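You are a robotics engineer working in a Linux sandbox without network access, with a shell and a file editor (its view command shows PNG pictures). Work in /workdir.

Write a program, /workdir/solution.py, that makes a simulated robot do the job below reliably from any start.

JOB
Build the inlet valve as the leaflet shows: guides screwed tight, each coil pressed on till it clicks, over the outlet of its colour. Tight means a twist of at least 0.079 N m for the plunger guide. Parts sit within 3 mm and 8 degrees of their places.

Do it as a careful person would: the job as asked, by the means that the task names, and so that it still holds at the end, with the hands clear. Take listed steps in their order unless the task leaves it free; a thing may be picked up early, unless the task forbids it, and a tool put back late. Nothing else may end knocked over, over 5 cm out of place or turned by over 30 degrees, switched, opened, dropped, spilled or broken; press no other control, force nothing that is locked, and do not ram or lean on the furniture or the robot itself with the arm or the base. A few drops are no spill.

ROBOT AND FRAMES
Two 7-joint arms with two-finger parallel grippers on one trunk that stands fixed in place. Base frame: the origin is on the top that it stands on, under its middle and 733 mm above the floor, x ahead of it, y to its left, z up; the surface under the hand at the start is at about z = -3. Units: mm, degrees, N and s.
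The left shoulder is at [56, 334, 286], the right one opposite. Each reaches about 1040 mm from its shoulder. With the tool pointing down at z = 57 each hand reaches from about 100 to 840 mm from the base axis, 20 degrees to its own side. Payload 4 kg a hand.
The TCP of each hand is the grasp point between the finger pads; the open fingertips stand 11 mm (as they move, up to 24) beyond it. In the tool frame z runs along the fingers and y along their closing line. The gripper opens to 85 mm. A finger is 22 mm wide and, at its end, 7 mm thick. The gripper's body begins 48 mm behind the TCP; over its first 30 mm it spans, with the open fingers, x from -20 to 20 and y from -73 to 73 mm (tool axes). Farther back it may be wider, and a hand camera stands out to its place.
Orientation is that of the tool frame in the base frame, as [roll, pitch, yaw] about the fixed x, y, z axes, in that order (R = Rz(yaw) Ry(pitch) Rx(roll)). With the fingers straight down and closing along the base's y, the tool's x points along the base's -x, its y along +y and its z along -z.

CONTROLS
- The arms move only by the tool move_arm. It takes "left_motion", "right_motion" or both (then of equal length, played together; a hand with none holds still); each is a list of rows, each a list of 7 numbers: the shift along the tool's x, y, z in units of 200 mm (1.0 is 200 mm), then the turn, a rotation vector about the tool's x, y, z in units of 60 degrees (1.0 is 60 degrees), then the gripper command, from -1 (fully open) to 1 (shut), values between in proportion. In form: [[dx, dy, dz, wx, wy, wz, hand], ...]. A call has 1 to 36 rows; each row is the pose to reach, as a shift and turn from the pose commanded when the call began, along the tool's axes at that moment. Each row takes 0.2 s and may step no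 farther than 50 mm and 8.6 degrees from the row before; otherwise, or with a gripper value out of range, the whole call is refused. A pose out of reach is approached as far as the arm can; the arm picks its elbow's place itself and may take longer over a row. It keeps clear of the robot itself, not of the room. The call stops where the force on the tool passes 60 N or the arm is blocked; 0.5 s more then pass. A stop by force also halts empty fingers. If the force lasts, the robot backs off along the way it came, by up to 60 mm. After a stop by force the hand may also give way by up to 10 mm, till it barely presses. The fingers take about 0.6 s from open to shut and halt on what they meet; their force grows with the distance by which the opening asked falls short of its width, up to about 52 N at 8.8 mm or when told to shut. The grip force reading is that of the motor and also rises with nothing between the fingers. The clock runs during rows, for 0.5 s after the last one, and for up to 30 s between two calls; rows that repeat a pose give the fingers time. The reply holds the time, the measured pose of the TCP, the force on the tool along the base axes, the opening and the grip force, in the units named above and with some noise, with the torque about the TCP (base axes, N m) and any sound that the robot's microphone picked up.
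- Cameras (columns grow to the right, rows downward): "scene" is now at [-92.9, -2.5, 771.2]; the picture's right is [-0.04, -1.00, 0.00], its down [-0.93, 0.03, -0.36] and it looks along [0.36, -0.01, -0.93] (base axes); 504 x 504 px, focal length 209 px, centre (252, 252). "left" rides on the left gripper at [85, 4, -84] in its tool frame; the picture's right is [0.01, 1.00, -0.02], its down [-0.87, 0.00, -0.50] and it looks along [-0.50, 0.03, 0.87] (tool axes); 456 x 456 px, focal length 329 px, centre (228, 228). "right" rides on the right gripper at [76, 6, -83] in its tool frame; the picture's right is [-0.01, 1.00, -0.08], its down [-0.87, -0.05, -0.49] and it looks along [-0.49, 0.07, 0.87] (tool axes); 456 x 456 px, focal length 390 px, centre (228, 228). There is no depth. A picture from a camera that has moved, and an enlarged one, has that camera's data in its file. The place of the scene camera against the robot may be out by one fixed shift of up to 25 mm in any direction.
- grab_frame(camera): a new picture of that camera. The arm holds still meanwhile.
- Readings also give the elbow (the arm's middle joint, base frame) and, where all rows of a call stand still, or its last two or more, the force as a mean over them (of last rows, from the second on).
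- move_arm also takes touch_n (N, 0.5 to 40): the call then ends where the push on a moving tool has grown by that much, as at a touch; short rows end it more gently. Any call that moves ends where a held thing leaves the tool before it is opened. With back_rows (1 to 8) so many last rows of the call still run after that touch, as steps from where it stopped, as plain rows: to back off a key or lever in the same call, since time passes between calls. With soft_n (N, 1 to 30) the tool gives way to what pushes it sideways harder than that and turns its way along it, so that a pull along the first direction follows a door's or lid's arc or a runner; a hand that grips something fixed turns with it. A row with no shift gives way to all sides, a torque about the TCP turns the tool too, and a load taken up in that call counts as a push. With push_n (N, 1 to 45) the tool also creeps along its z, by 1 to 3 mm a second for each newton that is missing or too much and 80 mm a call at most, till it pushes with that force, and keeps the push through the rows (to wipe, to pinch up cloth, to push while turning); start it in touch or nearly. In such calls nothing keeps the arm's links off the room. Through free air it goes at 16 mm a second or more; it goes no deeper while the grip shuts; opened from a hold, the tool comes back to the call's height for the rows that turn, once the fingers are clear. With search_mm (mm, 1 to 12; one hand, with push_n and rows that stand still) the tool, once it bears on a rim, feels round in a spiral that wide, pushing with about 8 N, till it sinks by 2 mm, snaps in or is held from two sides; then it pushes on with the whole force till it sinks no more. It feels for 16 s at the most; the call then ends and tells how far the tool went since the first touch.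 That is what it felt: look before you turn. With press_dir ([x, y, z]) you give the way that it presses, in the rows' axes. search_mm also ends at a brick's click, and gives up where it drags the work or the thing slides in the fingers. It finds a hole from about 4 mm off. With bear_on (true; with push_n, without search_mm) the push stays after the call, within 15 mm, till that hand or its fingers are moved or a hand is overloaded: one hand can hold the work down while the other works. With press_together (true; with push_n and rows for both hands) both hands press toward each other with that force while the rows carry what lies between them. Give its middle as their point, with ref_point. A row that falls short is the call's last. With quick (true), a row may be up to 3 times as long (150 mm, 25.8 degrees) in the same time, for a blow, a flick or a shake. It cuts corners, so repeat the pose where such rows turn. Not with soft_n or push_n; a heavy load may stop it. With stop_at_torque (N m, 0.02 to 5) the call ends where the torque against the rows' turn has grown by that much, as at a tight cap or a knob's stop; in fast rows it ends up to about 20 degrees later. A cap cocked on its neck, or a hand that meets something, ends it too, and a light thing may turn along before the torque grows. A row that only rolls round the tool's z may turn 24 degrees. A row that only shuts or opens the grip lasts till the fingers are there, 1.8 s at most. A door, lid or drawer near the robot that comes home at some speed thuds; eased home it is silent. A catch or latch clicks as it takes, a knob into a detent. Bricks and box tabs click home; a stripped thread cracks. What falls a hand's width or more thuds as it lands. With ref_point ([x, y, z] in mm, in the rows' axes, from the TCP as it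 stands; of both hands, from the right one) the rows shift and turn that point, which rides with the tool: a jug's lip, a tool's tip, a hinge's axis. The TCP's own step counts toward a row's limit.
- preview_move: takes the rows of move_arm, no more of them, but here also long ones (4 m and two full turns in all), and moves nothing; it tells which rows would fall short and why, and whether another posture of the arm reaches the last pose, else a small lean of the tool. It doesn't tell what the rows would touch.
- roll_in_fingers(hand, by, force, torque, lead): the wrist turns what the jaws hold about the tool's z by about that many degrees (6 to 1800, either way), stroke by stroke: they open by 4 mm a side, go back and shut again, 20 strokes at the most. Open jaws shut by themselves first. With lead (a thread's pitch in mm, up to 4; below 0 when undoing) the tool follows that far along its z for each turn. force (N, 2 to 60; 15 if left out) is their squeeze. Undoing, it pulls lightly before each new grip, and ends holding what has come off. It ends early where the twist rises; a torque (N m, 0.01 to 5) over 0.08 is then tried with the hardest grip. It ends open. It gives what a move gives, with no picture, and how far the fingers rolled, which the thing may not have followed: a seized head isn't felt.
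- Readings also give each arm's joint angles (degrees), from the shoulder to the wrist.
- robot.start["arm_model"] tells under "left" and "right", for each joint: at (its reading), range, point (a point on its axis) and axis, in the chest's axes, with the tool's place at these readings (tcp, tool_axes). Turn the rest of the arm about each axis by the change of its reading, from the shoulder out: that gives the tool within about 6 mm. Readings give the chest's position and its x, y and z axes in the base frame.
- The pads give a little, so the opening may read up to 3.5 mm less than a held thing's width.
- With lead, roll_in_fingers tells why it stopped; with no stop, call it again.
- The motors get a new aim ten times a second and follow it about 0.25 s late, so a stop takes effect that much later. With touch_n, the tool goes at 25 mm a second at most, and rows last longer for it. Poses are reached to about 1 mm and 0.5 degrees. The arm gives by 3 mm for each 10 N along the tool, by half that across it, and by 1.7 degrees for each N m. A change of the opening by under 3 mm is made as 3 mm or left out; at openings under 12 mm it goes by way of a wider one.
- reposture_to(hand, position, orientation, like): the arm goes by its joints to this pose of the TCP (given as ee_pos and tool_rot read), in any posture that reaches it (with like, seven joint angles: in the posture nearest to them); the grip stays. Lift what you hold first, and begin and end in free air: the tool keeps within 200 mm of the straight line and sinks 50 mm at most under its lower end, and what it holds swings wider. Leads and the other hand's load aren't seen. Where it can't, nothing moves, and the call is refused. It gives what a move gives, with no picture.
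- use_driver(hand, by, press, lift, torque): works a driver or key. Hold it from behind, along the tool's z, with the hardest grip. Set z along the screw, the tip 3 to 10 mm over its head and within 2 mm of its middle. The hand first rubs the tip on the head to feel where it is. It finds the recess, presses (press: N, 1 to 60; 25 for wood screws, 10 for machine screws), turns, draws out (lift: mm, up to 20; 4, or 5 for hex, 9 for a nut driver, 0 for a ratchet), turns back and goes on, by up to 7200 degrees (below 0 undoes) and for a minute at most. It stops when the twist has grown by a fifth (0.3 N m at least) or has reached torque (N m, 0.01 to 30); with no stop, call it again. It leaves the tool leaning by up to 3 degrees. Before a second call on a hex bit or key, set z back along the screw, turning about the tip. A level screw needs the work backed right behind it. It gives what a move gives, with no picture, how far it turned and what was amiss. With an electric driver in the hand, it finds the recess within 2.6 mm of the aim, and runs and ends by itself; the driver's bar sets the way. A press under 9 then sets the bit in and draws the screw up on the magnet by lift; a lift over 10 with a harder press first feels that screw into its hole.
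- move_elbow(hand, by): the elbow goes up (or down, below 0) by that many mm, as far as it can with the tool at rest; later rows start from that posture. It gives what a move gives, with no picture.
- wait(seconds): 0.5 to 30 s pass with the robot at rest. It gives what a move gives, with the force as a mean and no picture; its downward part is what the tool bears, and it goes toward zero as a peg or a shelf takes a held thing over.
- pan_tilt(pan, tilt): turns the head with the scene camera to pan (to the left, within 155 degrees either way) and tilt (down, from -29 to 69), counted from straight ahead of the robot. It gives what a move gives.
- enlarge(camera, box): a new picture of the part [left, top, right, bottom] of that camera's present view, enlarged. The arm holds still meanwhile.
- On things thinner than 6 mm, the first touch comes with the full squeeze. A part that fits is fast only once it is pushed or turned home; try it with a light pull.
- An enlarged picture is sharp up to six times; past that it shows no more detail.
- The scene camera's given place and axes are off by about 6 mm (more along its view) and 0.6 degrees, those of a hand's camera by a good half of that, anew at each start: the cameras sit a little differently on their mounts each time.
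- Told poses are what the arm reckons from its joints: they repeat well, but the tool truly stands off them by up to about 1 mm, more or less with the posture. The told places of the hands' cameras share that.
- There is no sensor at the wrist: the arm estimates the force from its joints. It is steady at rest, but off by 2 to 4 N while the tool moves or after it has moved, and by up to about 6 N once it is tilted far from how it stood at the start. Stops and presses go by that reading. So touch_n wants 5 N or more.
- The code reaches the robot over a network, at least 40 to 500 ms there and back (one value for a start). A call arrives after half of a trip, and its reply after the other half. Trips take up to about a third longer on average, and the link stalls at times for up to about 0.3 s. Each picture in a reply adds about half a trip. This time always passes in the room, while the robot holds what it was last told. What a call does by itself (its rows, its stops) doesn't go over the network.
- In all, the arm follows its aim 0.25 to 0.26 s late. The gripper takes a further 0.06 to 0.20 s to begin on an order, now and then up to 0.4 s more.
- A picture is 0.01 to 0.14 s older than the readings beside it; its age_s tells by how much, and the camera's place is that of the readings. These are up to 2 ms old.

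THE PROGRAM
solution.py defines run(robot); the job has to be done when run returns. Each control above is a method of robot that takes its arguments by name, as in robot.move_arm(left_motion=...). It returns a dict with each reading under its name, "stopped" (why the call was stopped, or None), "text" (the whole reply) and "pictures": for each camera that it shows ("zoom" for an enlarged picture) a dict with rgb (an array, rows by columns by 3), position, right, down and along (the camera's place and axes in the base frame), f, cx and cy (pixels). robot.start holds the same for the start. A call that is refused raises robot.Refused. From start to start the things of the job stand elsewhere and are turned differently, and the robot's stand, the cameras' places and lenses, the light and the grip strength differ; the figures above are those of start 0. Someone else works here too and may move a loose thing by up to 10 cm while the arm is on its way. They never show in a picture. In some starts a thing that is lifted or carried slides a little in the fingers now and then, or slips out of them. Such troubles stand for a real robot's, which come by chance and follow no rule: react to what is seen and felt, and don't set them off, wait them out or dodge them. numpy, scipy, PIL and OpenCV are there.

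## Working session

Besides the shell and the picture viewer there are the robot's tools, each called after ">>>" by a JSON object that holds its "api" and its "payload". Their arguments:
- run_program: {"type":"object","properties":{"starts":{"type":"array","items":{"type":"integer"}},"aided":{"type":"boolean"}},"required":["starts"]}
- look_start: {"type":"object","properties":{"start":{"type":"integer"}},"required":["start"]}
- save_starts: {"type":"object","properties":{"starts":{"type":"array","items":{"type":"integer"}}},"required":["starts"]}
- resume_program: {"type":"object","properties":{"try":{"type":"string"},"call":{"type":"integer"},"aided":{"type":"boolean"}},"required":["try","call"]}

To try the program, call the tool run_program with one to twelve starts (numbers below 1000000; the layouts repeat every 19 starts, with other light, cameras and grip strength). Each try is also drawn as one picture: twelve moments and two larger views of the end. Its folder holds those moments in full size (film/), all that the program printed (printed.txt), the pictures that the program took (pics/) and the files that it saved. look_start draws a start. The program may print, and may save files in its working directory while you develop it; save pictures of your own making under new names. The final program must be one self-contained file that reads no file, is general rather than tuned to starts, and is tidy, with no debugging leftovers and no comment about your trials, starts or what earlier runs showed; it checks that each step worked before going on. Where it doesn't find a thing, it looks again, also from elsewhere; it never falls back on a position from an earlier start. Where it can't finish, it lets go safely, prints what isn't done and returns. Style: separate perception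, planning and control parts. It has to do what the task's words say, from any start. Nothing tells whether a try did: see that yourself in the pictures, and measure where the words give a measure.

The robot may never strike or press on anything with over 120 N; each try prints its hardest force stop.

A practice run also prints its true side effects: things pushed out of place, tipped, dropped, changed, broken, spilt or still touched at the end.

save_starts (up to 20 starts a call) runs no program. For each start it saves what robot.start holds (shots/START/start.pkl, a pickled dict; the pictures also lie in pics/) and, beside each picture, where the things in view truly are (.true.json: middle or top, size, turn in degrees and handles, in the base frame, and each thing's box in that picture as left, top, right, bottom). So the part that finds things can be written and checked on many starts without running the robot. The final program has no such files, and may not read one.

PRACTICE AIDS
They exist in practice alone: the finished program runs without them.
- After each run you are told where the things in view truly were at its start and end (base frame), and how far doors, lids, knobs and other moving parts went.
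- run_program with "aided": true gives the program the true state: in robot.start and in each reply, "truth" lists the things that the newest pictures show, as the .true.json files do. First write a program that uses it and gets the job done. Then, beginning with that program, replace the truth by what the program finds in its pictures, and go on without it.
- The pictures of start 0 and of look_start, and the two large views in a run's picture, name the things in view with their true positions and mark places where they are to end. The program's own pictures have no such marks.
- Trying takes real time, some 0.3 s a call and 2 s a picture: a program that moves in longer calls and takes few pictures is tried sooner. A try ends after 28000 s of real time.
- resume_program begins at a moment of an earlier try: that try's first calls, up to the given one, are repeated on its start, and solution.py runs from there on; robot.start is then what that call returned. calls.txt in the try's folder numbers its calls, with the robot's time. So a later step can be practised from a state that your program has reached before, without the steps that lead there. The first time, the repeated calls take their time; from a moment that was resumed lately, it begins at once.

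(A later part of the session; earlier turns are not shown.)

```bash
cd /workdir; ls; ls src dev old; wc -l src/*; cat dev/build.py
```

```text
data
dev
old
pics
runs
shots
solution.py
src
start0
dev:
b_part.py
b_rack.py
b_valve.py
base.py
base2.py
build.py
bundle.py
cal0.pkl
cal0.py
cal1.pkl
debug.py
drop.py
ed.py
env.py
f100.jpg
f101.jpg
f102.jpg
f103.jpg
f104.jpg
f105.jpg
f106.jpg
f107.jpg
f108.jpg
f109.jpg
f110.jpg
f111.jpg
f112.jpg
f113.jpg
f95.jpg
f96.jpg
f97.jpg
f98.jpg
f99.jpg
gr.py
lg.sh
lv.py
m.png
m2.png
mock.py
models0.py
mont.py
orbit.py
ov.py
ov0.png
ov1.png
ov2.png
ov3.png
p1.py
p10.py
p11.py
p12.py
p13.py
p2.py
p3.py
p4.py
p5.py
p6.py
p7.py
p8.py
p9.py
res.py
s.sh
shape.py
show.py
st.py
t_down.py
t_find.py
t_fix.py
t_free.py
t_free2.py
t_grasp.py
t_help.py
t_hp.py
t_kin.py
t_leaf.py
t_parts.py
t_plan.py
t_rp.py
t_sal.py
t_thr.py
t_two.py
t_way.py
t_way2.py
tools.py
vote.py
vote2.py

old:
src_032
src_036
src_v0
src_v1
src_v2
src_v3

src:
a_head.py
b2_kit.py
b_shapes.py
c2_find.py
c_core.py
d2_plan.py
d_kin.py
e_ctrl.py
f_job.py
   112 src/a_head.py
   126 src/b2_kit.py
   175 src/b_shapes.py
   443 src/c2_find.py
   173 src/c_core.py
   324 src/d2_plan.py
    98 src/d_kin.py
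   294 src/e_ctrl.py
   574 src/f_job.py
  2319 total
"""build.py [final | extra files...]: concatenates src into solution.py"""
import sys
names=('a_head','b_shapes','b2_kit','c_core','c2_find','d_kin','d2_plan','e_ctrl','f_job')
s=''.join(open(f'/workdir/src/{n}.py').read() for n in names)
if sys.argv[1:]!=['final']:
    for f in ['debug']+sys.argv[1:]: s+='\n\n'+open(f'/workdir/dev/{f}.py').read()
compile(s,'solution.py','exec'); open('/workdir/solution.py','w').write(s); print(s.count('\n'),'lines')
import ast,builtins,re
core=''.join(open(f'/workdir/src/{n}.py').read() for n in names)
t=ast.parse(core); st=set(dir(builtins)); ld=set(); at=set(); df=set()
for n in ast.walk(t):
    if isinstance(n,ast.Name): (ld if isinstance(n.ctx,ast.Load) else st).add(n.id)
    elif isinstance(n,(ast.FunctionDef,ast.ClassDef)): st.add(n.name); df.add(n.name)
    elif isinstance(n,ast.arg): st.add(n.arg)
    elif isinstance(n,ast.alias): st.add(n.asname or n.name)
    elif isinstance(n,ast.Attribute): at.add(n.attr)
print('undefined',ld-st,'unused',st-ld-at-set(dir(builtins))-{'run','_','__init__','__post_init__','__matmul__'},'long',sum(len(l)>120 for l in core.split('\n')))
```

```bash
cd /workdir; cp -r src old/src_040; python3 dev/build.py drop; cat dev/drop.py; cat dev/debug.py
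```

```text
2443 lines
undefined {'setback', 'refusal'} unused set() long 0
# practice only: opens the hand on the way once for each kind of part, to exercise the search and re-grasp code
_ins=Builder._insert; _gone=set()
def _ins2(self,arm,step):
    rng=np.random.default_rng(int(abs(self.scene.valve.p[0])*100)+len(_gone))
    if step.kind.name not in _gone and (step.kind is SIEVE or step.place[1]==0):
        _gone.add(step.kind.name)
        if rng.random()<0.5:
            was=arm.tool.p; self.driver.go_any(self._insertions(arm,step))
            goal=arm.tool.shifted(unit((was-arm.tool.p)*(1,1,0))*rng.uniform(15,90))
            if arm.reaches(goal): arm.move(goal)
        log('!!!!! TEST RELEASE',step.kind.name,self.scene.valve.to_local(arm.load.p).round())
        arm.set_opening(arm.held.width+5)
    return _ins(self,arm,step)
Builder._insert=_ins2
_sv=Surveyor.survey
def _sv2(self):
    _sv(self); log('truth',[(t['name'][-9:],self.scene.valve.to_local(t['centre']).round().tolist(),t['tilt']) for t in self.link.call('grab_frame',camera='scene')['truth'] if 8<t['tilt'] and not 100<t['tilt']<106])
Surveyor.survey=_sv2
import pickle,time,traceback,sys
np.set_printoptions(suppress=True,precision=2,linewidth=200)
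_D=dict(n=0,link=None,t0=time.time(),calls=0)
_LOG=open('log.txt','w',buffering=1)
def log(*a):
    print('[%d %.0fs/%.0f]'%(_D['calls'],_D['link'].readings['time_s'] if _D['link'] else 0,time.time()-_D['t0']),*a,file=_LOG)
def _draw(view,items,k=1,sp=3):
    im=cv2.resize((255*(np.clip(view.rgb,0,255)/255)**.8).astype(np.uint8),None,fx=k,fy=k,interpolation=cv2.INTER_CUBIC if k>1 else cv2.INTER_AREA)[...,::-1].copy()
    for m,pose in items:
        _,px,_=view.outline(m,pose,max(0.8,sp/k/view.pixels_per_mm(pose.p)))
        for u,v in (px+.5)*k-.5: cv2.circle(im,(int(round(u*8)),int(round(v*8))),5,(0,255,0),-1,cv2.LINE_AA,3)
    return im
def _pk(v):
    return dict(rgb=cv2.imencode('.jpg',v.rgb.astype(np.uint8),[1,97,cv2.IMWRITE_JPEG_SAMPLING_FACTOR,cv2.IMWRITE_JPEG_SAMPLING_FACTOR_444])[1].ravel(),cam=(v.camera.p,v.camera.R),told=(v.told.p,v.told.R),f=v.f,centre=v.centre,
                cover=[(_name(m),p.p,p.R) for m,p in v.cover])
def _name(m):
    for k in KINDS:
        if m is k.model: return k.name
    for n in ('VALVE','BOARD','RACK','MAST','LEAFLET_BULK','MANIFOLD'):
        if m is globals()[n]: return n
    if len(m.shapes) in (9,13) and isinstance(m.shapes[0],Box) and m.shapes[0].low[0]==-11: return ('hand',round(2*m.shapes[0].low[1]),len(m.shapes)==13)
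    return 'manifold' if m.shapes[0] is MANIFOLD.shapes[0] else 'other'
def _save(tag,views,items,**data):
    _D['n']+=1; name='d%03d_%s'%(_D['n'],tag)
    pickle.dump(dict(views=[_pk(v) for v in views],items=[(_name(m),p.p,p.R) for m,p in items],**data),open(name+'.pkl','wb')); return name
def _wrap(owner,name,after):
    f=globals()[name] if owner is None else getattr(owner,name)
    def g(*a,**k):
        r=f(*a,**k); after(r,*a,**k); return r
    if owner is None: globals()[name]=g
    else: setattr(owner,name,g)
def _diff(a,b,R=np.eye(3)): return 'd',R.T@(a.p-b.p),'rot',R.T@to_rotvec(a.R@b.R.T)
_call=Link.call
def _call2(self,control,**k):
    _D['link']=self; _D['calls']+=1
    if _D['calls']>1700: raise TimeoutError
    try: r=_call(self,control,**k)
    except Setback as e: log('REFUSED',e); raise
    if r.get('truth') and r.get('pictures'): _D['truth']=r['truth']
    side=k.get('hand') or ('left' if 'left_motion' in k else 'right')
    if control=='preview_move':
        if 'every row is in reach' not in r: log('preview',r['text'][:300].replace('\n',' | '))
    elif control not in('grab_frame','enlarge'):
        ex={a:b for a,b in r.items() if not a.startswith(('left_','right_','chest','head ','head,','stopped','stops so')) and 'allow a turn' not in a and a not in('text','pictures','time_s','truth','arm_model')}
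        st=r['stopped']; st='touch' if st and 'changed by as much' in st else st
        if st or ex or 'push_n' in k or _D.get('verbose'): log(' ',control,side[0],{a:b for a,b in k.items() if a in('push_n','search_mm')} or '',r.get(side+'_ee_pos'),'F',r.get(side+'_wrist_force'),'o',r.get(side+'_opening'),st or '',ex or '',list(r.get('pictures') or ''))
    return r
Link.call=_call2
_wrap(None,'find_near',lambda r,view,model,pose,reach:log('near %.2f'%r[1],*_diff(r[0],pose),_save('near',[view],[(model,r[0])])))
_wrap(Surveyor,'_touch_seat',lambda r,self,arm,valve:(log('touch level',r-SEAT_RIM,'was',valve.p[2]),pickle.dump(r,open('touch_%s.pkl'%arm.side,'wb'))))
_wrap(Surveyor,'_calibrate_hand',lambda r,self,arm:log('CAL',arm.side,arm.camera_error.p,to_rotvec(arm.camera_error.R),'valve',self.scene.valve.p,self.scene.valve.yaw,'bias',arm.bias))
_wrap(Surveyor,'calibrate',lambda r,self:log('colours',r,'scene error',self.scene_error.p,to_rotvec(self.scene_error.R),'rack',self.scene.rack.p,'leaflet',self.scene.leaflet.p))
def _pp(p): return '%s%s%s(%d,%d)%.2f'%(p.kind.name[0],p.colour[0] if p.kind is COIL else '','/%d'%p.tilt if p.tilt>5 else '',*p.middle[:2],p.score)
def _parts(r,self):
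    _D['n']+=1; name='d%03d_find'%_D['n']; im=_draw(self.flat,[(p.kind.model,p.pose) for p in r]); im[~self.known]//=2; im[self.odd,2]=255; cv2.imwrite(name+'.jpg',im)
    s=self.scene; pickle.dump(dict(views=[_pk(self.view)],fix=[(a.p,a.R) for a in (s.valve,s.leaflet,s.rack)],fitted=[(k.kind.name,k.place) for k in s.fitted]),open(name+'.pkl','wb'))
    log('found',' '.join(_pp(p) for p in r),name)
_wrap(PartFinder,'parts',_parts)
def _truth(kind,pose,R=np.eye(3)):
    T=[t for t in _D.get('truth',[]) if t['name'].endswith(kind.name)]
    if not T: return ''
    def mid(t):
        c=np.array(t['centre'],float)
        if kind is COIL and t['tilt']<20: c[:2]-=2.75*turn(Z,t['yaw']+90)[:2,0]
        return c
    t=min(T,key=lambda t:norm(mid(t)-kind.middle(pose)))
    return 'ERR %s tilt %d/%.0f'%((R.T@(kind.middle(pose)-mid(t))).round(1),t['tilt'],angle_between(pose.axis,Z))
def _fit(tag,r,views,kind,pose,R=np.eye(3),**data):
    log('%s %s %.2f'%(tag,kind.name[:4],r[1]),'d',(R.T@(kind.middle(r[0])-kind.middle(pose))).round(1),'rot',(R.T@to_rotvec(r[0].R@pose.R.T)).round(1),_truth(kind,r[0],R),_save(tag,views,[(kind.model,r[0])],guess=(pose.p,pose.R),truth=_D.get('truth'),**data))
_wrap(None,'refine_resting',lambda r,view,kind,pose,reach:_fit({5.0:'rest',1.5:'last',2.0:'seat',0.8:'sock'}[reach],r,[view],kind,pose))
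_wrap(None,'refine_held',lambda r,view,kind,pose,tool,sq:_fit('held',r,[view],kind,pose,tool.R,tool=(tool.p,tool.R),squash=sq))
_wrap(None,'refine_by_two',lambda r,a,b,kind,pose:kind in KINDS and _fit('two',r,[a,b],kind,pose))
_wrap(None,'refine_freely',lambda r,a,b,kind,pose:_fit('free',r,[b,a],kind,pose))
_wrap(Surveyor,'examine',lambda r,self,step,arm=None:log('examined',step.name,r))
_wrap(Builder,'_see_place',lambda r,self,arm,step:log('place',arm.tool.R.T@(r-self.scene.valve.to_world(step.place))))
_lg=Arm.let_go
def _lg2(self):
    if self.held and 'B' in _D: log('let go o',self.opening,'at',_D['B'].scene.valve.to_local(self.load.p))
    _lg(self)
Arm.let_go=_lg2
_wrap(Arm,'take',lambda r,self,part,width:log('took',self.side,part.kind.name,'o',self.opening,'gf',self._reading('grip_force'),'grip',self.held.grip.p-fingertip(width)*Z))
_go=Driver.go
def _go2(self,plan):
    o=plan.option; log('go',plan.arm.side,o.tool.p.round(),'tilt %.0f yaw %.0f'%(angle_between(o.tool.axis,-Z),wrap(o.tool.yaw+180)),'cost %.1f/%.1f'%(o.cost,plan.cost),'open',o.opening,'q',plan.joints.round().astype(int)); _go(self,plan)
    d=np.abs(plan.arm.joints-plan.joints).max()
    if d>45: log('   posture differs',plan.arm.joints.round().astype(int))
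Driver.go=_go2
_wrap(Planner,'route',lambda r,self,arm,goal:log('   route',arm.side,None if r is None else len(r)))
_do=Builder._do
def _do2(self,step):
    _D['B']=self; log('=====',step.name); return _do(self,step)
Builder._do=_do2
def print(*a,file=None):
    import builtins
    if file is None and not str(a[0]).startswith(('real','The valve')): log('!!!!!',*a,traceback.format_exc() if sys.exc_info()[0] and not isinstance(sys.exc_info()[1],Setback) else '')
    builtins.print(*a,file=file)
_run=run
def run(robot):
    try: _run(robot)
    except TimeoutError: print('dev limit')
    except Exception: log(traceback.format_exc()); print('CRASH, see log')
    finally: log('END',traceback.format_exc() if sys.exc_info()[0] else ''); print('real %.0f s'%(time.time()-_D['t0']))
```

```bash
cd /workdir; cat src/a_head.py src/f_job.py | head -c 29500
```

```text
"""Builds the inlet valve: diaphragms, plungers, guides, coils and the sieve, in the leaflet's order.

Parts of the program: geometry, models, perception, planning, control and the job itself.
Lengths are in mm, angles in degrees, and poses in the robot's base frame unless noted.
"""
from collections import Counter, deque
from contextlib import suppress
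from dataclasses import dataclass, field, replace
from functools import cached_property, lru_cache, reduce
from itertools import islice, permutations, product

import cv2
import numpy as np
from scipy import ndimage
from scipy.linalg import eigvalsh
from scipy.optimize import least_squares
from scipy.sparse.csgraph import dijkstra
from scipy.spatial.transform import Rotation

# ======================================================================== geometry

X, Y, Z = np.eye(3)
DOWN = np.diag([-1.0, 1.0, -1.0])
SIDES = ("left", "right")


def norm(v):
    return np.sqrt(np.einsum("...i,...i", v, v))


def unit(v):
    return np.asarray(v, float) / np.maximum(norm(v), 1e-9)[..., None]


def wrap(angle):
    return (angle + 180.0) % 360.0 - 180.0


def turn(axis, angle):
    """Rotation matrices about a unit axis, one for each angle."""
    a = np.radians(angle)[..., None, None]
    k = np.cross(np.eye(3), axis)
    return np.eye(3) + np.sin(a) * k + (1.0 - np.cos(a)) * (k @ k)


def from_rotvec(vector):
    return Rotation.from_rotvec(vector, degrees=True).as_matrix()


def to_rotvec(matrix):
    return Rotation.from_matrix(matrix).as_rotvec(degrees=True)


def angle_between(a, b):
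    return np.degrees(np.arccos(np.clip(np.sum(unit(a) * unit(b), axis=-1), -1.0, 1.0)))


def swing(a, b):
    """The shortest rotation that takes direction a to direction b."""
    axis = np.cross(a, b)
    if norm(axis) < 1e-6:
        axis = np.cross(a, Y if abs(a[1]) < 0.9 else X)
    return turn(unit(axis), angle_between(a, b))


@dataclass
class Pose:
    p: np.ndarray
    R: np.ndarray = field(default_factory=lambda: np.eye(3))

    @staticmethod
    def flat(x, y, z, yaw):
        return Pose(np.array([x, y, z], float), turn(Z, yaw))

    @property
    def axis(self):
        return self.R[:, 2]

    @property
    def yaw(self):
        return float(np.degrees(np.arctan2(self.R[1, 0], self.R[0, 0])))

    def __matmul__(self, other):
        return Pose(self.p + self.R @ other.p, self.R @ other.R)

    def inverse(self):
        return Pose(-self.R.T @ self.p, self.R.T)

    def to_world(self, points):
        return np.asarray(points, float) @ self.R.T + self.p

    def to_local(self, points):
        return (np.asarray(points, float) - self.p) @ self.R

    def shifted(self, by):
        return Pose(self.p + by, self.R)

    def advanced(self, distance):
        return Pose(self.p + distance * self.axis, self.R)

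    def nudged(self, shift, rotvec):
        """Shifted and turned along its own axes."""
        return self @ Pose(np.asarray(shift, float), from_rotvec(rotvec))

    def toward(self, other, share):
        return self.nudged(share * self.to_local(other.p), share * to_rotvec(self.R.T @ other.R))

    def turn_to(self, other):
        return float(norm(to_rotvec(self.R.T @ other.R)))


ORIGIN = Pose(np.zeros(3))


# ======================================================================== the job


@dataclass(eq=False)
class Step:
    """One part to be fitted, and its place in the valve's frame."""
    kind: Kind
    colour: str
    place: np.ndarray
    name: str


def leaflet_steps(colours):
    """The steps in the leaflet's order, given the colour of each seat's outlet."""
    return [Step(kind, colour if kind is COIL else "plain", seat, f"{kind.name} over the {colour} outlet")
            for kind in (DIAPHRAGM, PLUNGER, GUIDE, COIL) for seat, colour in zip(SEATS, colours)
            ] + [Step(SIEVE, "orange", INLET, "sieve in the inlet")]


class Surveyor:
    """Moves the cameras about to learn where things are."""
    GRID = np.indices((19, 25, 1)).reshape(3, -1).T * 45.0 + (-135.0, -540.0, 0.0)

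    def __init__(self, link, arms):
        self.link, self.arms = link, arms
        self.scene_view, self.scene_error = None, ORIGIN
        self.scene = self._find_fixtures()
        self.planner = Planner(self.scene, arms)
        self.driver = Driver(self.planner)

    def _robot(self):
        return [thing for arm in self.arms for thing in arm.bulk()]

    def _find_fixtures(self):
        for head in (None, (0.0, 65.0), (25.0, 60.0), (-25.0, 60.0)):
            if head:
                self.link.call("pan_tilt", pan=head[0], tilt=head[1])
            view = self.scene_view = View.of(self.link.table_picture())
            view.cover = self._robot() + [(MAST, ORIGIN)]
            valve, _ = find_fixture(view, VALVE, Pose.flat(300, 0, -4, 0), 500.0, range(0, 360, 4))
            valve, share = fit_pose(view, VALVE, valve, (20, 20, 30), (1, 1, 5), **COARSE)
            if share > 0.5:
                rise = (-4.0 - valve.p[2]) * Z
                view.camera, valve = view.camera.shifted(rise), Pose.flat(*(valve.p + rise), valve.yaw)
                view.cover.append((VALVE, valve))
                leaflet, share = find_fixture(view, LEAFLET, valve.nudged((220, 0, 0), (0, 0, 0)), 220.0,
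                                              range(-20, 21, 2), LEAFLET_LEAN)
                if share > 0.3:
                    return Scene(valve, leaflet)
        raise Setback("the valve and its leaflet were not found")

    def calibrate(self):
        """Learns the errors of all cameras on the valve. Returns the colours of its outlets."""
        scene, view, guess = self.scene, self.scene_view, self.scene.valve
        views = [view for arm in self.arms for view in self._calibrate_hand(arm)]
        seen, _ = fit_pose(view, VALVE, guess, (10, 10, 10), (0.1, 0.1, 2), **COARSE)
        correction = scene.valve @ seen.inverse()
        self.scene_error = view.told.inverse() @ correction @ view.camera
        view.camera = view.told @ self.scene_error
        view.cover = self._robot_when(view) + [(VALVE, scene.valve), (MAST, ORIGIN)]
        scene.leaflet, _ = fit_pose(view, LEAFLET, correction @ scene.leaflet, (10, 10, 0), (0, 0, 3), **COARSE)
        view.cover.append((LEAFLET_BULK, scene.leaflet))
        scene.rack, _ = find_fixture(view, RACK, scene.valve, 450.0, range(0, 180, 4))
        self._survey(view)
        return outlet_colours(views, scene.valve)

    def _robot_when(self, view):
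        return [thing for arm in self.arms for thing in arm.bulk(arm.parking)]

    def _calibrate_hand(self, arm):
        scene, sightings, valve, level = self.scene, [], self.scene.valve, None
        for height, asides in ((270.0, [0.0]), (190.0, [70.0, -70.0, 0.0]), (105.0, [0.0, 35.0, -35.0])):
            if height < 150.0:
                level = self._touch_seat(arm, valve) - SEAT_RIM
                arm.camera_error, valve = hand_eye(sightings, valve, level)
            yaws = list(range(0, 360, 120 if sightings else 30))
            for aside in asides:
                options = [Option(valve @ Pose(height * Z, turn(Z, yaw) @ DOWN) @ Pose(aside * Y)) for yaw in yaws]
                plan = self.planner.best(options, [arm])
                if plan is None:
                    continue
                yaws.pop(options.index(plan.option))
                self.driver.go(plan)
                view = arm.look()
                seen, share = find_near(view, VALVE, valve, 15.0 if sightings else 60.0)
                if share > 0.45:
                    level = level if sightings else seen.p[2]
                    sightings.append((view, seen))
                    arm.camera_error, valve = hand_eye(sightings, valve, level)
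            if len(sightings) < len(asides):
                raise Setback(f"the {arm.side} camera did not find the valve")
        if arm is self.arms[0]:
            scene.valve = valve
        arm.bias = scene.valve.p - valve.p
        arm.move(arm.tool.shifted(60.0 * Z))
        for view, _ in sightings:
            view.camera = view.told.shifted(arm.bias) @ arm.camera_error
        return [view for view, _ in sightings]

    def _touch_seat(self, arm, valve):
        """The height of the middle seat's rim, felt with the fingertips."""
        arm.set_opening(14.0)
        rim = Pose(valve.p + (SEAT_RIM + fingertip(14.0)) * Z, arm.tool.R)
        arm.move(rim.shifted(24.0 * Z))
        if not arm.feel(rim.shifted(-24.0 * Z), 5.0, 1.4):
            raise Setback("the valve was not felt where it was seen")
        height = arm.tool.p[2] - fingertip(14.0)
        arm.move(arm.tool.shifted(35.0 * Z))
        arm.set_opening(WIDE_OPEN)
        return height

    def survey(self):
        """Looks over the whole table with the arms out of the way."""
        for arm in self.arms:
            self.driver.park(arm)
        view = View.of(self.link.table_picture())
        view.camera = view.told @ self.scene_error
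        self._survey(view)

    def _survey(self, view):
        scene = self.scene
        view.cover = self._robot_when(view) + scene.tall_things()
        finder = PartFinder(view, scene, WORK_LOW, WORK_HIGH, 1.2)
        grid = self.GRID + scene.table * Z
        grid = grid[np.all([model.distance(at.to_local(grid + 5.0 * Z)) > 3.0 for model, at in scene.things()], axis=0)]
        scene.unseen = grid
        scene.bare = grid[finder.shows(grid, 35.0, bare=True) & (norm(grid - scene.valve.p) < 350.0)]
        scene.take_in(finder)

    def inspect(self, arm, point, around=None):
        """Updates the scene near a point from where the hand is: as far as its camera sees, or so many mm around."""
        cover = self.scene.tall_things() + self._robot_seen_by(arm)
        view = arm.look(cover, point, around) if around else arm.look(cover)
        self.scene.take_in(PartFinder(view, self.scene, point[:2] - 130.0, point[:2] + 130.0, 1.5))

    def close_up(self, arm, kind, pose):
        """A hand's enlarged view of where a part is thought to be."""
        cover = self.scene.fixtures() + self._robot_seen_by(arm)
        return arm.look(cover, kind.middle(pose), kind.model.radius + 12.0)

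    def _robot_seen_by(self, arm):
        return self.planner.other(arm).bulk() + [(arm.chain.pedestal, ORIGIN)]

    def approach(self, point, distance, unlike=()):
        """Brings an empty hand's camera to where it sees a point. Returns that arm, or None where none can."""
        busy = [thing for arm in self.arms if arm.held for thing in arm.bulk()]
        blocking = self.scene.tall_things() + busy + [(arm.chain.pedestal, ORIGIN) for arm in self.arms]
        options, free = viewpoints(point, distance, blocking, unlike), [arm for arm in self.arms if not arm.held]
        plan = self.driver.go_any(self.planner.plans(options, free, beside=busy, least=10.0))
        if plan is None:
            return None
        plan.arm.open_wide()
        return plan.arm

    def search(self, step):
        """Yields the parts that may be a step's, again and again, looking ever more thoroughly as they prove false."""
        for _ in self._looks(step):
            yield from islice(iter(lambda: self.scene.wanted(step), []), 6)
        self.scene.mistaken.clear()

    def _looks(self, step):
        """Pauses after each look: over the whole table, and with a hand's camera wherever the part may be hidden."""
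        yield
        for patience in (6, 50):
            self.survey()
            yield
            if step.kind is PLUNGER:
                yield self._visit(self.scene.rack.p, 80.0)
            for spot, part in islice(self.scene.leads(step), patience):
                self._visit(spot, 80.0 if part else None)
                self.scene.suppose(step, spot)
                yield

    def _visit(self, spot, around):
        with suppress(Setback):
            if arm := self.approach(spot, 280.0):
                self.inspect(arm, spot, around)

    def measure(self, arm, kind, pose, reach, tolerance=np.inf, least=0.0):
        """The exact pose of a part that is not held, and the share of its edges that show there.

        The given arm looks first. One clear view does if the part's top is within `tolerance` of where it was
        expected. Else, if it shows the share `least` at least, further views tell how the part lies.
        """
        seen, fits = [], [(pose, 0.0)]
        while len(seen) < 3 and best_of(fits)[0][1] < CLEAR and (not seen or seen[0][1] >= least):
            if seen or arm is None:
                arm = self.approach(pose.advanced(kind.length).p, 190.0, [view for view, _ in seen])
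            if arm is None:
                break
            view = self.close_up(arm, kind, pose)
            level, share = refine_resting(view, kind, pose, reach)
            if norm(level.advanced(kind.length).p - pose.advanced(kind.length).p) < tolerance:
                fits.append((level, share))
            if seen and best_of(fits)[0][1] < CLEAR:
                turned, both = refine_freely(view, best_of(seen)[0][0], kind, level)
                sunk, sight = kind.lowest(pose) - kind.lowest(turned), view.camera.p - turned.p
                if sunk < 3.0:
                    fits.append((turned.shifted(max(sunk, 0.0) * sight / sight[2]), both))
            seen.append((view, share))
        return best_of(fits)[0]

    def examine(self, step, arm=None):
        """Looks at a step's place, first with the given arm, and notes what it finds there.

        Returns the height of the part's foot where it sits straight in its place, or else None.
        """
        scene, kind = self.scene, step.kind
        home = scene.valve @ Pose(step.place + kind.home * Z)
        part = Part(kind, step.colour, home, 2.0)
        scene.note_fitted(step, None)
        scene.loose = [other for other in scene.loose if norm(other.middle - part.middle) > 12.0]
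        try:
            part.pose, share = self.measure(arm, kind, home, 2.0, 0.8)
        except Setback:
            scene.note_fitted(step, kind.stop)
            raise
        if share < LIKELY:
            return None
        *aside, rise = home.to_local(part.pose.p)
        askew = part.pose.turn_to(home) if kind.terminals else angle_between(part.pose.axis, Z)
        if kind.home + rise > kind.stop + 2.2 or norm(np.array(aside)) > 2.5 or askew > 7.0:
            scene.loose.append(part)
            return None
        scene.note_fitted(step, kind.home + rise)
        return kind.home + rise


class Builder:
    """Fetches the parts and fits them."""
    TRIES = 12

    def __init__(self, surveyor, steps):
        self.surveyor, self.link, self.arms = surveyor, surveyor.link, surveyor.arms
        self.scene, self.planner, self.driver = surveyor.scene, surveyor.planner, surveyor.driver
        self.steps, self.done, self.fast = steps, set(), set()

    def build(self):
        """Works through the steps in their order. Returns those that could not be done."""
        setbacks = Counter()
        while (left := [step for step in self.steps if step not in self.done]) and setbacks[left[0]] < self.TRIES:
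            try:
                if not self._clear_up(left[0]):
                    self._do(left[0])
            except SETBACKS as setback:
                print(f"{left[0].name}: {setback}")
                setbacks[left[0]] += self.TRIES // 2 if isinstance(setback, Missing) else 1
        for arm in 2 * self.arms:
            with suppress(*SETBACKS):
                self._empty_hands()
            with suppress(*SETBACKS):
                self.driver.park(arm)
        return left

    def _do(self, step):
        arm = None
        if step not in self.scene.fitted:
            arm = self._fetch(step)
            self._insert(arm, step)
        if step.kind in (GUIDE, COIL) and step not in self.fast:
            arm = self._tighten(step, arm) if step.kind is GUIDE else self._press_on(step)
        self._empty_hands()
        height = self.surveyor.examine(step, arm)
        if height is None or height > step.kind.home + 2.0:
            self.fast.discard(step)
            raise Setback("the part does not sit as it should")
        self.done.add(step)

    def _empty_hands(self):
        """Gets both hands into free air, with nothing in them."""
        for arm in sorted(self.arms, key=lambda arm: arm.held is not None):
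            arm.withdraw()
            if arm.held:
                self._put_down(arm)

    def _clear_up(self, step):
        """Deals with what a setback has left behind. Tells whether a part had fallen."""
        self._empty_hands()
        falls = [arm.lost_at for arm in self.arms if arm.lost_at is not None]
        if not falls:
            return False
        self.scene.last_fall = falls[0]
        self.scene.mistaken.clear()
        self.surveyor.survey()
        uppermost = {tuple(other.place): other for other in self.steps if other in self.done}
        for other in [*uppermost.values(), step]:
            near = norm((self.scene.valve.to_world(other.place) - falls[0])[:2]) < 60.0
            if near and other not in self.fast and self.surveyor.examine(other) is None:
                self.done.discard(other)
        for arm in self.arms:
            arm.lost_at = None
        return True

    # ---- fetching

    def _fetch(self, step):
        """Returns an arm that holds the step's part by its top."""
        for _ in range(3):
            arm = self._pick(step)
            if angle_between(arm.held.grip.axis, -Z) > 47.0 and abs(arm.held.grip.axis[1]) < 0.5:
                arm = self._hand_over(arm)
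            if any(self._insertions(arm, step)):
                return arm
            self._put_down(arm)
        raise Setback("no grip on the part lets the hand reach the valve")

    def _pick(self, step):
        for wanted in self.surveyor.search(step):
            if arm := self._lift(*self._choose(wanted)):
                return arm
        raise Missing(f"no {step.kind.name} was found that could be gripped")

    def _lift(self, part, plan, make_room=True):
        """Takes up a part. Returns the arm, or None where the part is not there, out of reach, or had to be freed."""
        arm = self._come_near(part, plan)
        part, share = self._look_closely(arm, part) if arm else (part, 0.0)
        plan = self.planner.best(grasps(part), self.arms, but=part) if share > LIKELY else None
        if plan is None:
            self.scene.dismiss(part)
            return None
        if make_room and (neighbours := self.planner.in_the_way(plan, part)):
            self._lift(*self._choose(neighbours), make_room=False)
            self._empty_hands()
            return None
        arm = self._close_in(plan)
        pose, still = refine_resting(self.surveyor.close_up(arm, part.kind, part.pose), part.kind, part.pose, 1.5)
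        if still < 0.6 * share:
            self.planner.failed.append(plan)
            raise Setback(f"the {part.kind.name} is no longer where it was seen")
        self._grip(plan, part, (part.kind.middle(pose) - part.middle) * looks_down(plan.option.tool))
        self.scene.forget(part)
        arm.move(arm.tool.shifted(12.0 * Z), 5.0)
        arm.withdraw()
        return arm

    def _choose(self, wanted):
        """The wanted part that is surest and easiest to take, and a plan for that if there is one."""
        plans = {part: self.planner.best(grasps(part), self.arms, but=part) for part in wanted}
        return min(plans.items(), key=lambda pair: (pair[1].cost if pair[1] else 100.0) - 30.0 * pair[0].score)

    def _come_near(self, part, plan):
        """Brings a hand to where it sees a part well, if possible where it will wait to grip it. Returns that arm."""
        arm = None if plan and looks_down(plan.option.tool) else self.surveyor.approach(part.middle, 230.0)
        if arm or not plan:
            return arm
        self.driver.go(plan)
        plan.arm.open_wide()
        return plan.arm

    def _look_closely(self, arm, expected):
        """The part that is found where one was expected, with its exact pose, and the share of its edges seen."""
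        self.surveyor.inspect(arm, expected.middle)
        part = self.scene.suppose(expected, expected.middle)
        stands_out = part is not None and (part.tilt > 45.0 or self.scene.rise_at(part.middle) != RACK_TOP)
        if part is None:
            self.scene.loose.append(part := expected)
        pose, share = self.surveyor.measure(arm, part.kind, part.pose, 5.0, least=0.0 if stands_out else FAINT)
        if share > LIKELY:
            part.pose = pose
        return part, share

    def _close_in(self, plan):
        """Brings the fingers to just short of a grasp. Returns the arm."""
        self.driver.go(plan)
        plan.arm.set_opening(plan.option.opening)
        plan.arm.move(plan.option.tool.advanced(-38.0))
        return plan.arm

    def _grip(self, plan, part, shift):
        """Takes a part that has turned out to lie a little off the place for which the grasp was planned."""
        arm, tool = plan.arm, plan.option.tool.shifted(shift)
        part.pose = part.pose.shifted(shift)
        if arm.feel(tool.advanced(-5.0), 8.0, 3.0) or (arm.feel(tool, 8.0) and norm(arm.tool.p - tool.p) > 2.0):
            self.planner.failed.append(plan)
            raise Setback(f"the fingers met something beside the {part.kind.name}")
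        arm.take(part, plan.option.closed)

    def _see_load(self, arm):
        """A hand's own close-up of the part that it holds, the part's pose there, and the share of its edges seen."""
        kind = arm.held.part.kind
        view = self.surveyor.close_up(arm, kind, arm.load)
        return view, *refine_held(view, kind, arm.load, arm.tool, arm.squash)

    def _confirm(self, helper, kind, view, pose, share):
        """A held part's pose as one view showed it, corrected by what the other hand's camera sees of it."""
        corrected, seen = refine_by_two(view, self.surveyor.close_up(helper, kind, pose), kind, pose)
        if seen < FAINT and share < CLEAR:
            raise Setback(f"the {kind.name} is not seen between the fingers")
        return pose if seen < FAINT else corrected

    def _measure_load(self, arm, in_doubt):
        """Measures how the part lies in the fingers, in doubt or where it seems to have slid with both cameras.

        Tells whether it lay about as was thought.
        """
        kind, was = arm.held.part.kind, arm.load
        view, pose, share = self._see_load(arm)
        if in_doubt or share < LIKELY or norm(kind.middle(pose) - kind.middle(was)) > 1.7 or pose.turn_to(was) > 4.0:
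            if helper := self.surveyor.approach(pose.p, 200.0, [view]):
                pose = self._confirm(helper, kind, view, pose, share)
                self.driver.park(helper)
            elif share < FAINT:
                raise Setback(f"the {kind.name} is not seen between the fingers")
        arm.held.grip = arm.tool.inverse() @ pose
        return norm(pose.p - was.p) < 4.0 and pose.turn_to(was) < 5.0

    def _hand_over(self, giver):
        """Passes a part to the other hand, which takes it by its top. Returns the arm that then holds it."""
        taker, kind = self.planner.other(giver), giver.held.part.kind

        def taking(pose, q=None):
            return self.planner.best(end_grasps(kind, pose, leans=(0,)), [taker], beside=giver.bulk(q))

        def needed(plan):
            if plan is None:
                raise Setback("the hands cannot meet")
            return plan

        shown = self.planner.plans(presentations(giver.held, np.sign(taker.chain.base[1])), [giver], least=20.0)
        showing = self.driver.go_any(plan for plan in islice(shown, 30)
                                     if taking(plan.option.tool @ giver.held.grip, self.planner.arrival(plan)))
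        if showing is None:
            return giver
        giver.move(showing.option.tool)
        view, pose, share = self._see_load(giver)
        self.driver.go(needed(taking(pose)))
        taker.open_wide()
        pose = self._confirm(taker, kind, view, pose, share)
        giver.held.grip, plan = giver.tool.inverse() @ pose, needed(taking(pose))
        self._close_in(plan)
        self._grip(plan, replace(giver.held.part, pose=pose), ORIGIN.p)
        giver.let_go()
        giver.withdraw()
        self.driver.park(giver)
        return taker

    def _put_down(self, arm):
        """Sets the held part down on a bare spot."""
        room = self.planner.gaps(self.scene.bare[:, None] + 10.0 * Z, 0.0, self.scene.things())
        spots = sorted(self.scene.bare[room >= self.planner.FAR], key=lambda spot: norm(spot - (340.0, 0.0, 0.0)))
        plan = self.driver.go_any(self.planner.plans(set_downs(arm.held, spots[:12]), [arm]))
        if plan is None:
            raise Setback("there is no spot to put the part down")
        arm.move(plan.option.tool.shifted(14.0 * Z))
        arm.feel(plan.option.tool.shifted(-4.0 * Z), 5.0, 0.7)
        self.scene.loose.append(replace(arm.held.part, pose=plan.option.tool @ arm.held.grip, score=2.0))
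        arm.let_go()
        arm.withdraw()

    # ---- fitting

    def _insertions(self, arm, step):
        """The plans by which an arm can fit the part that it holds."""
        if angle_between(arm.held.grip.axis, -Z) > 25.0:
            return []
        spins = (0,) if step.kind.terminals else range(0, 360, 15)
        targets = [self.scene.valve @ Pose(step.place + step.kind.home * Z, turn(Z, spin)) for spin in spins]
        return self.planner.plans(placings(arm.held, targets, step.kind.entry - step.kind.home + 55.0), [arm])

    def _insert(self, arm, step):
        """Lowers the held part into its place and lets go of it."""
        clicks = self.link.clicks
        for attempt in range(4):
            if not self.driver.go_any(self._insertions(arm, step)):
                raise Setback(f"the {step.kind.name} cannot be fitted as it lies in the fingers")
            if self._lower(arm, step, in_doubt=attempt > 0):
                break
            arm.withdraw()
        else:
            raise Setback("the part does not go into its place")
        if step.kind is COIL and self.link.clicks > clicks:
            self.fast.add(step)
        arm.let_go()
        self.scene.note_fitted(step, step.kind.stop)

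    def _lower(self, arm, step, in_doubt):
        """Aims the held part at its place and feels its way in. Tells whether it went all the way down."""
        kind, valve = step.kind, self.scene.valve
        place = valve.to_world(step.place)

        def tool_for(height):
            spin = valve.yaw if kind.terminals else arm.load.yaw
            return Pose.flat(*(place + height * Z), spin) @ arm.held.grip.inverse()

        def short_by():
            return arm.load.p[2] - place[2] - kind.stop

        arm.move(tool_for(kind.entry + 18.0), 25.0)
        if not self._measure_load(arm, in_doubt):
            return False
        place = self._see_place(arm, step)
        for rise in (8.0, 2.0):
            arm.feel(tool_for(kind.entry + rise), step=2.0)
        arm.feel(tool_for(kind.stop - 3.5))
        if abs(short_by()) < 1.5:
            return True
        if short_by() > 0.0:
            arm.feel_round(8.0, 2.5)
        view, pose, _ = self._see_load(arm)
        seated = place + np.outer(kind.stop + kind.length / 2 - np.array([0.0, 1.5, 3.0]), Z)
        misses = norm(view.on_plane(view.project(kind.middle(pose)), seated[:, 2:]) - seated)
        return short_by() < 3.0 and misses.min() < 1.8

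    def _see_place(self, arm, step):
        """Where the hand that hovers over a step's place sees that place."""
        scene, cover = self.scene, [(step.kind.model, arm.load)]
        valve, share = fit_pose(arm.look(cover), scene.assembly, scene.valve, (1, 1, 0), (0, 0, 0), spacing=1.2)
        place = (valve if share > FAINT else scene.valve).to_world(step.place)
        if step.kind is PLUNGER:
            socket = Pose(place + DIAPHRAGM.home * Z)
            view = arm.look(cover + [(MANIFOLD, scene.valve)], DIAPHRAGM.middle(socket), 16.0)
            seen, share = refine_resting(view, DIAPHRAGM, socket, 0.8)
            if share > LIKELY and norm(seen.p - socket.p) < 1.2:
                return place + seen.p - socket.p
        return place

    def _come_over(self, step, tips, spins, opening):
        """Brings an empty hand over a fitted part, to lower its fingertips to a height. Returns the plan."""
        self._empty_hands()
        at = step.place + (tips + fingertip(opening)) * Z
        options = [Option(self.scene.valve @ Pose(at, turn(Z, spin) @ DOWN), 0.0, 70.0 * Z, opening, opening)
                   for spin in spins]
        plan = self.driver.go_any(self.planner.plans(options, self.arms))
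        if plan is None:
            raise Setback(f"no hand can reach the {step.kind.name}")
        plan.arm.set_opening(opening)
        return plan

    def _tighten(self, step, arm):
        """Screws a guide down until the twist is well over what counts as tight. Returns the arm that did it."""
        tips = GUIDE.stop + GUIDE.hold
        arm = arm or self._come_over(step, tips, range(0, 360, 30), GUIDE.width + 8.0).arm
        around = self.scene.valve.to_world(step.place + (tips + fingertip(GUIDE.width)) * Z)
        arm.feel(Pose(around, swing(arm.tool.axis, -Z) @ arm.tool.R), 8.0, 3.0)
        if not any(arm.screw(1080, 2.0 * TIGHT) for _ in range(2)):
            self._loosen(step)
            raise Setback("the guide does not
```

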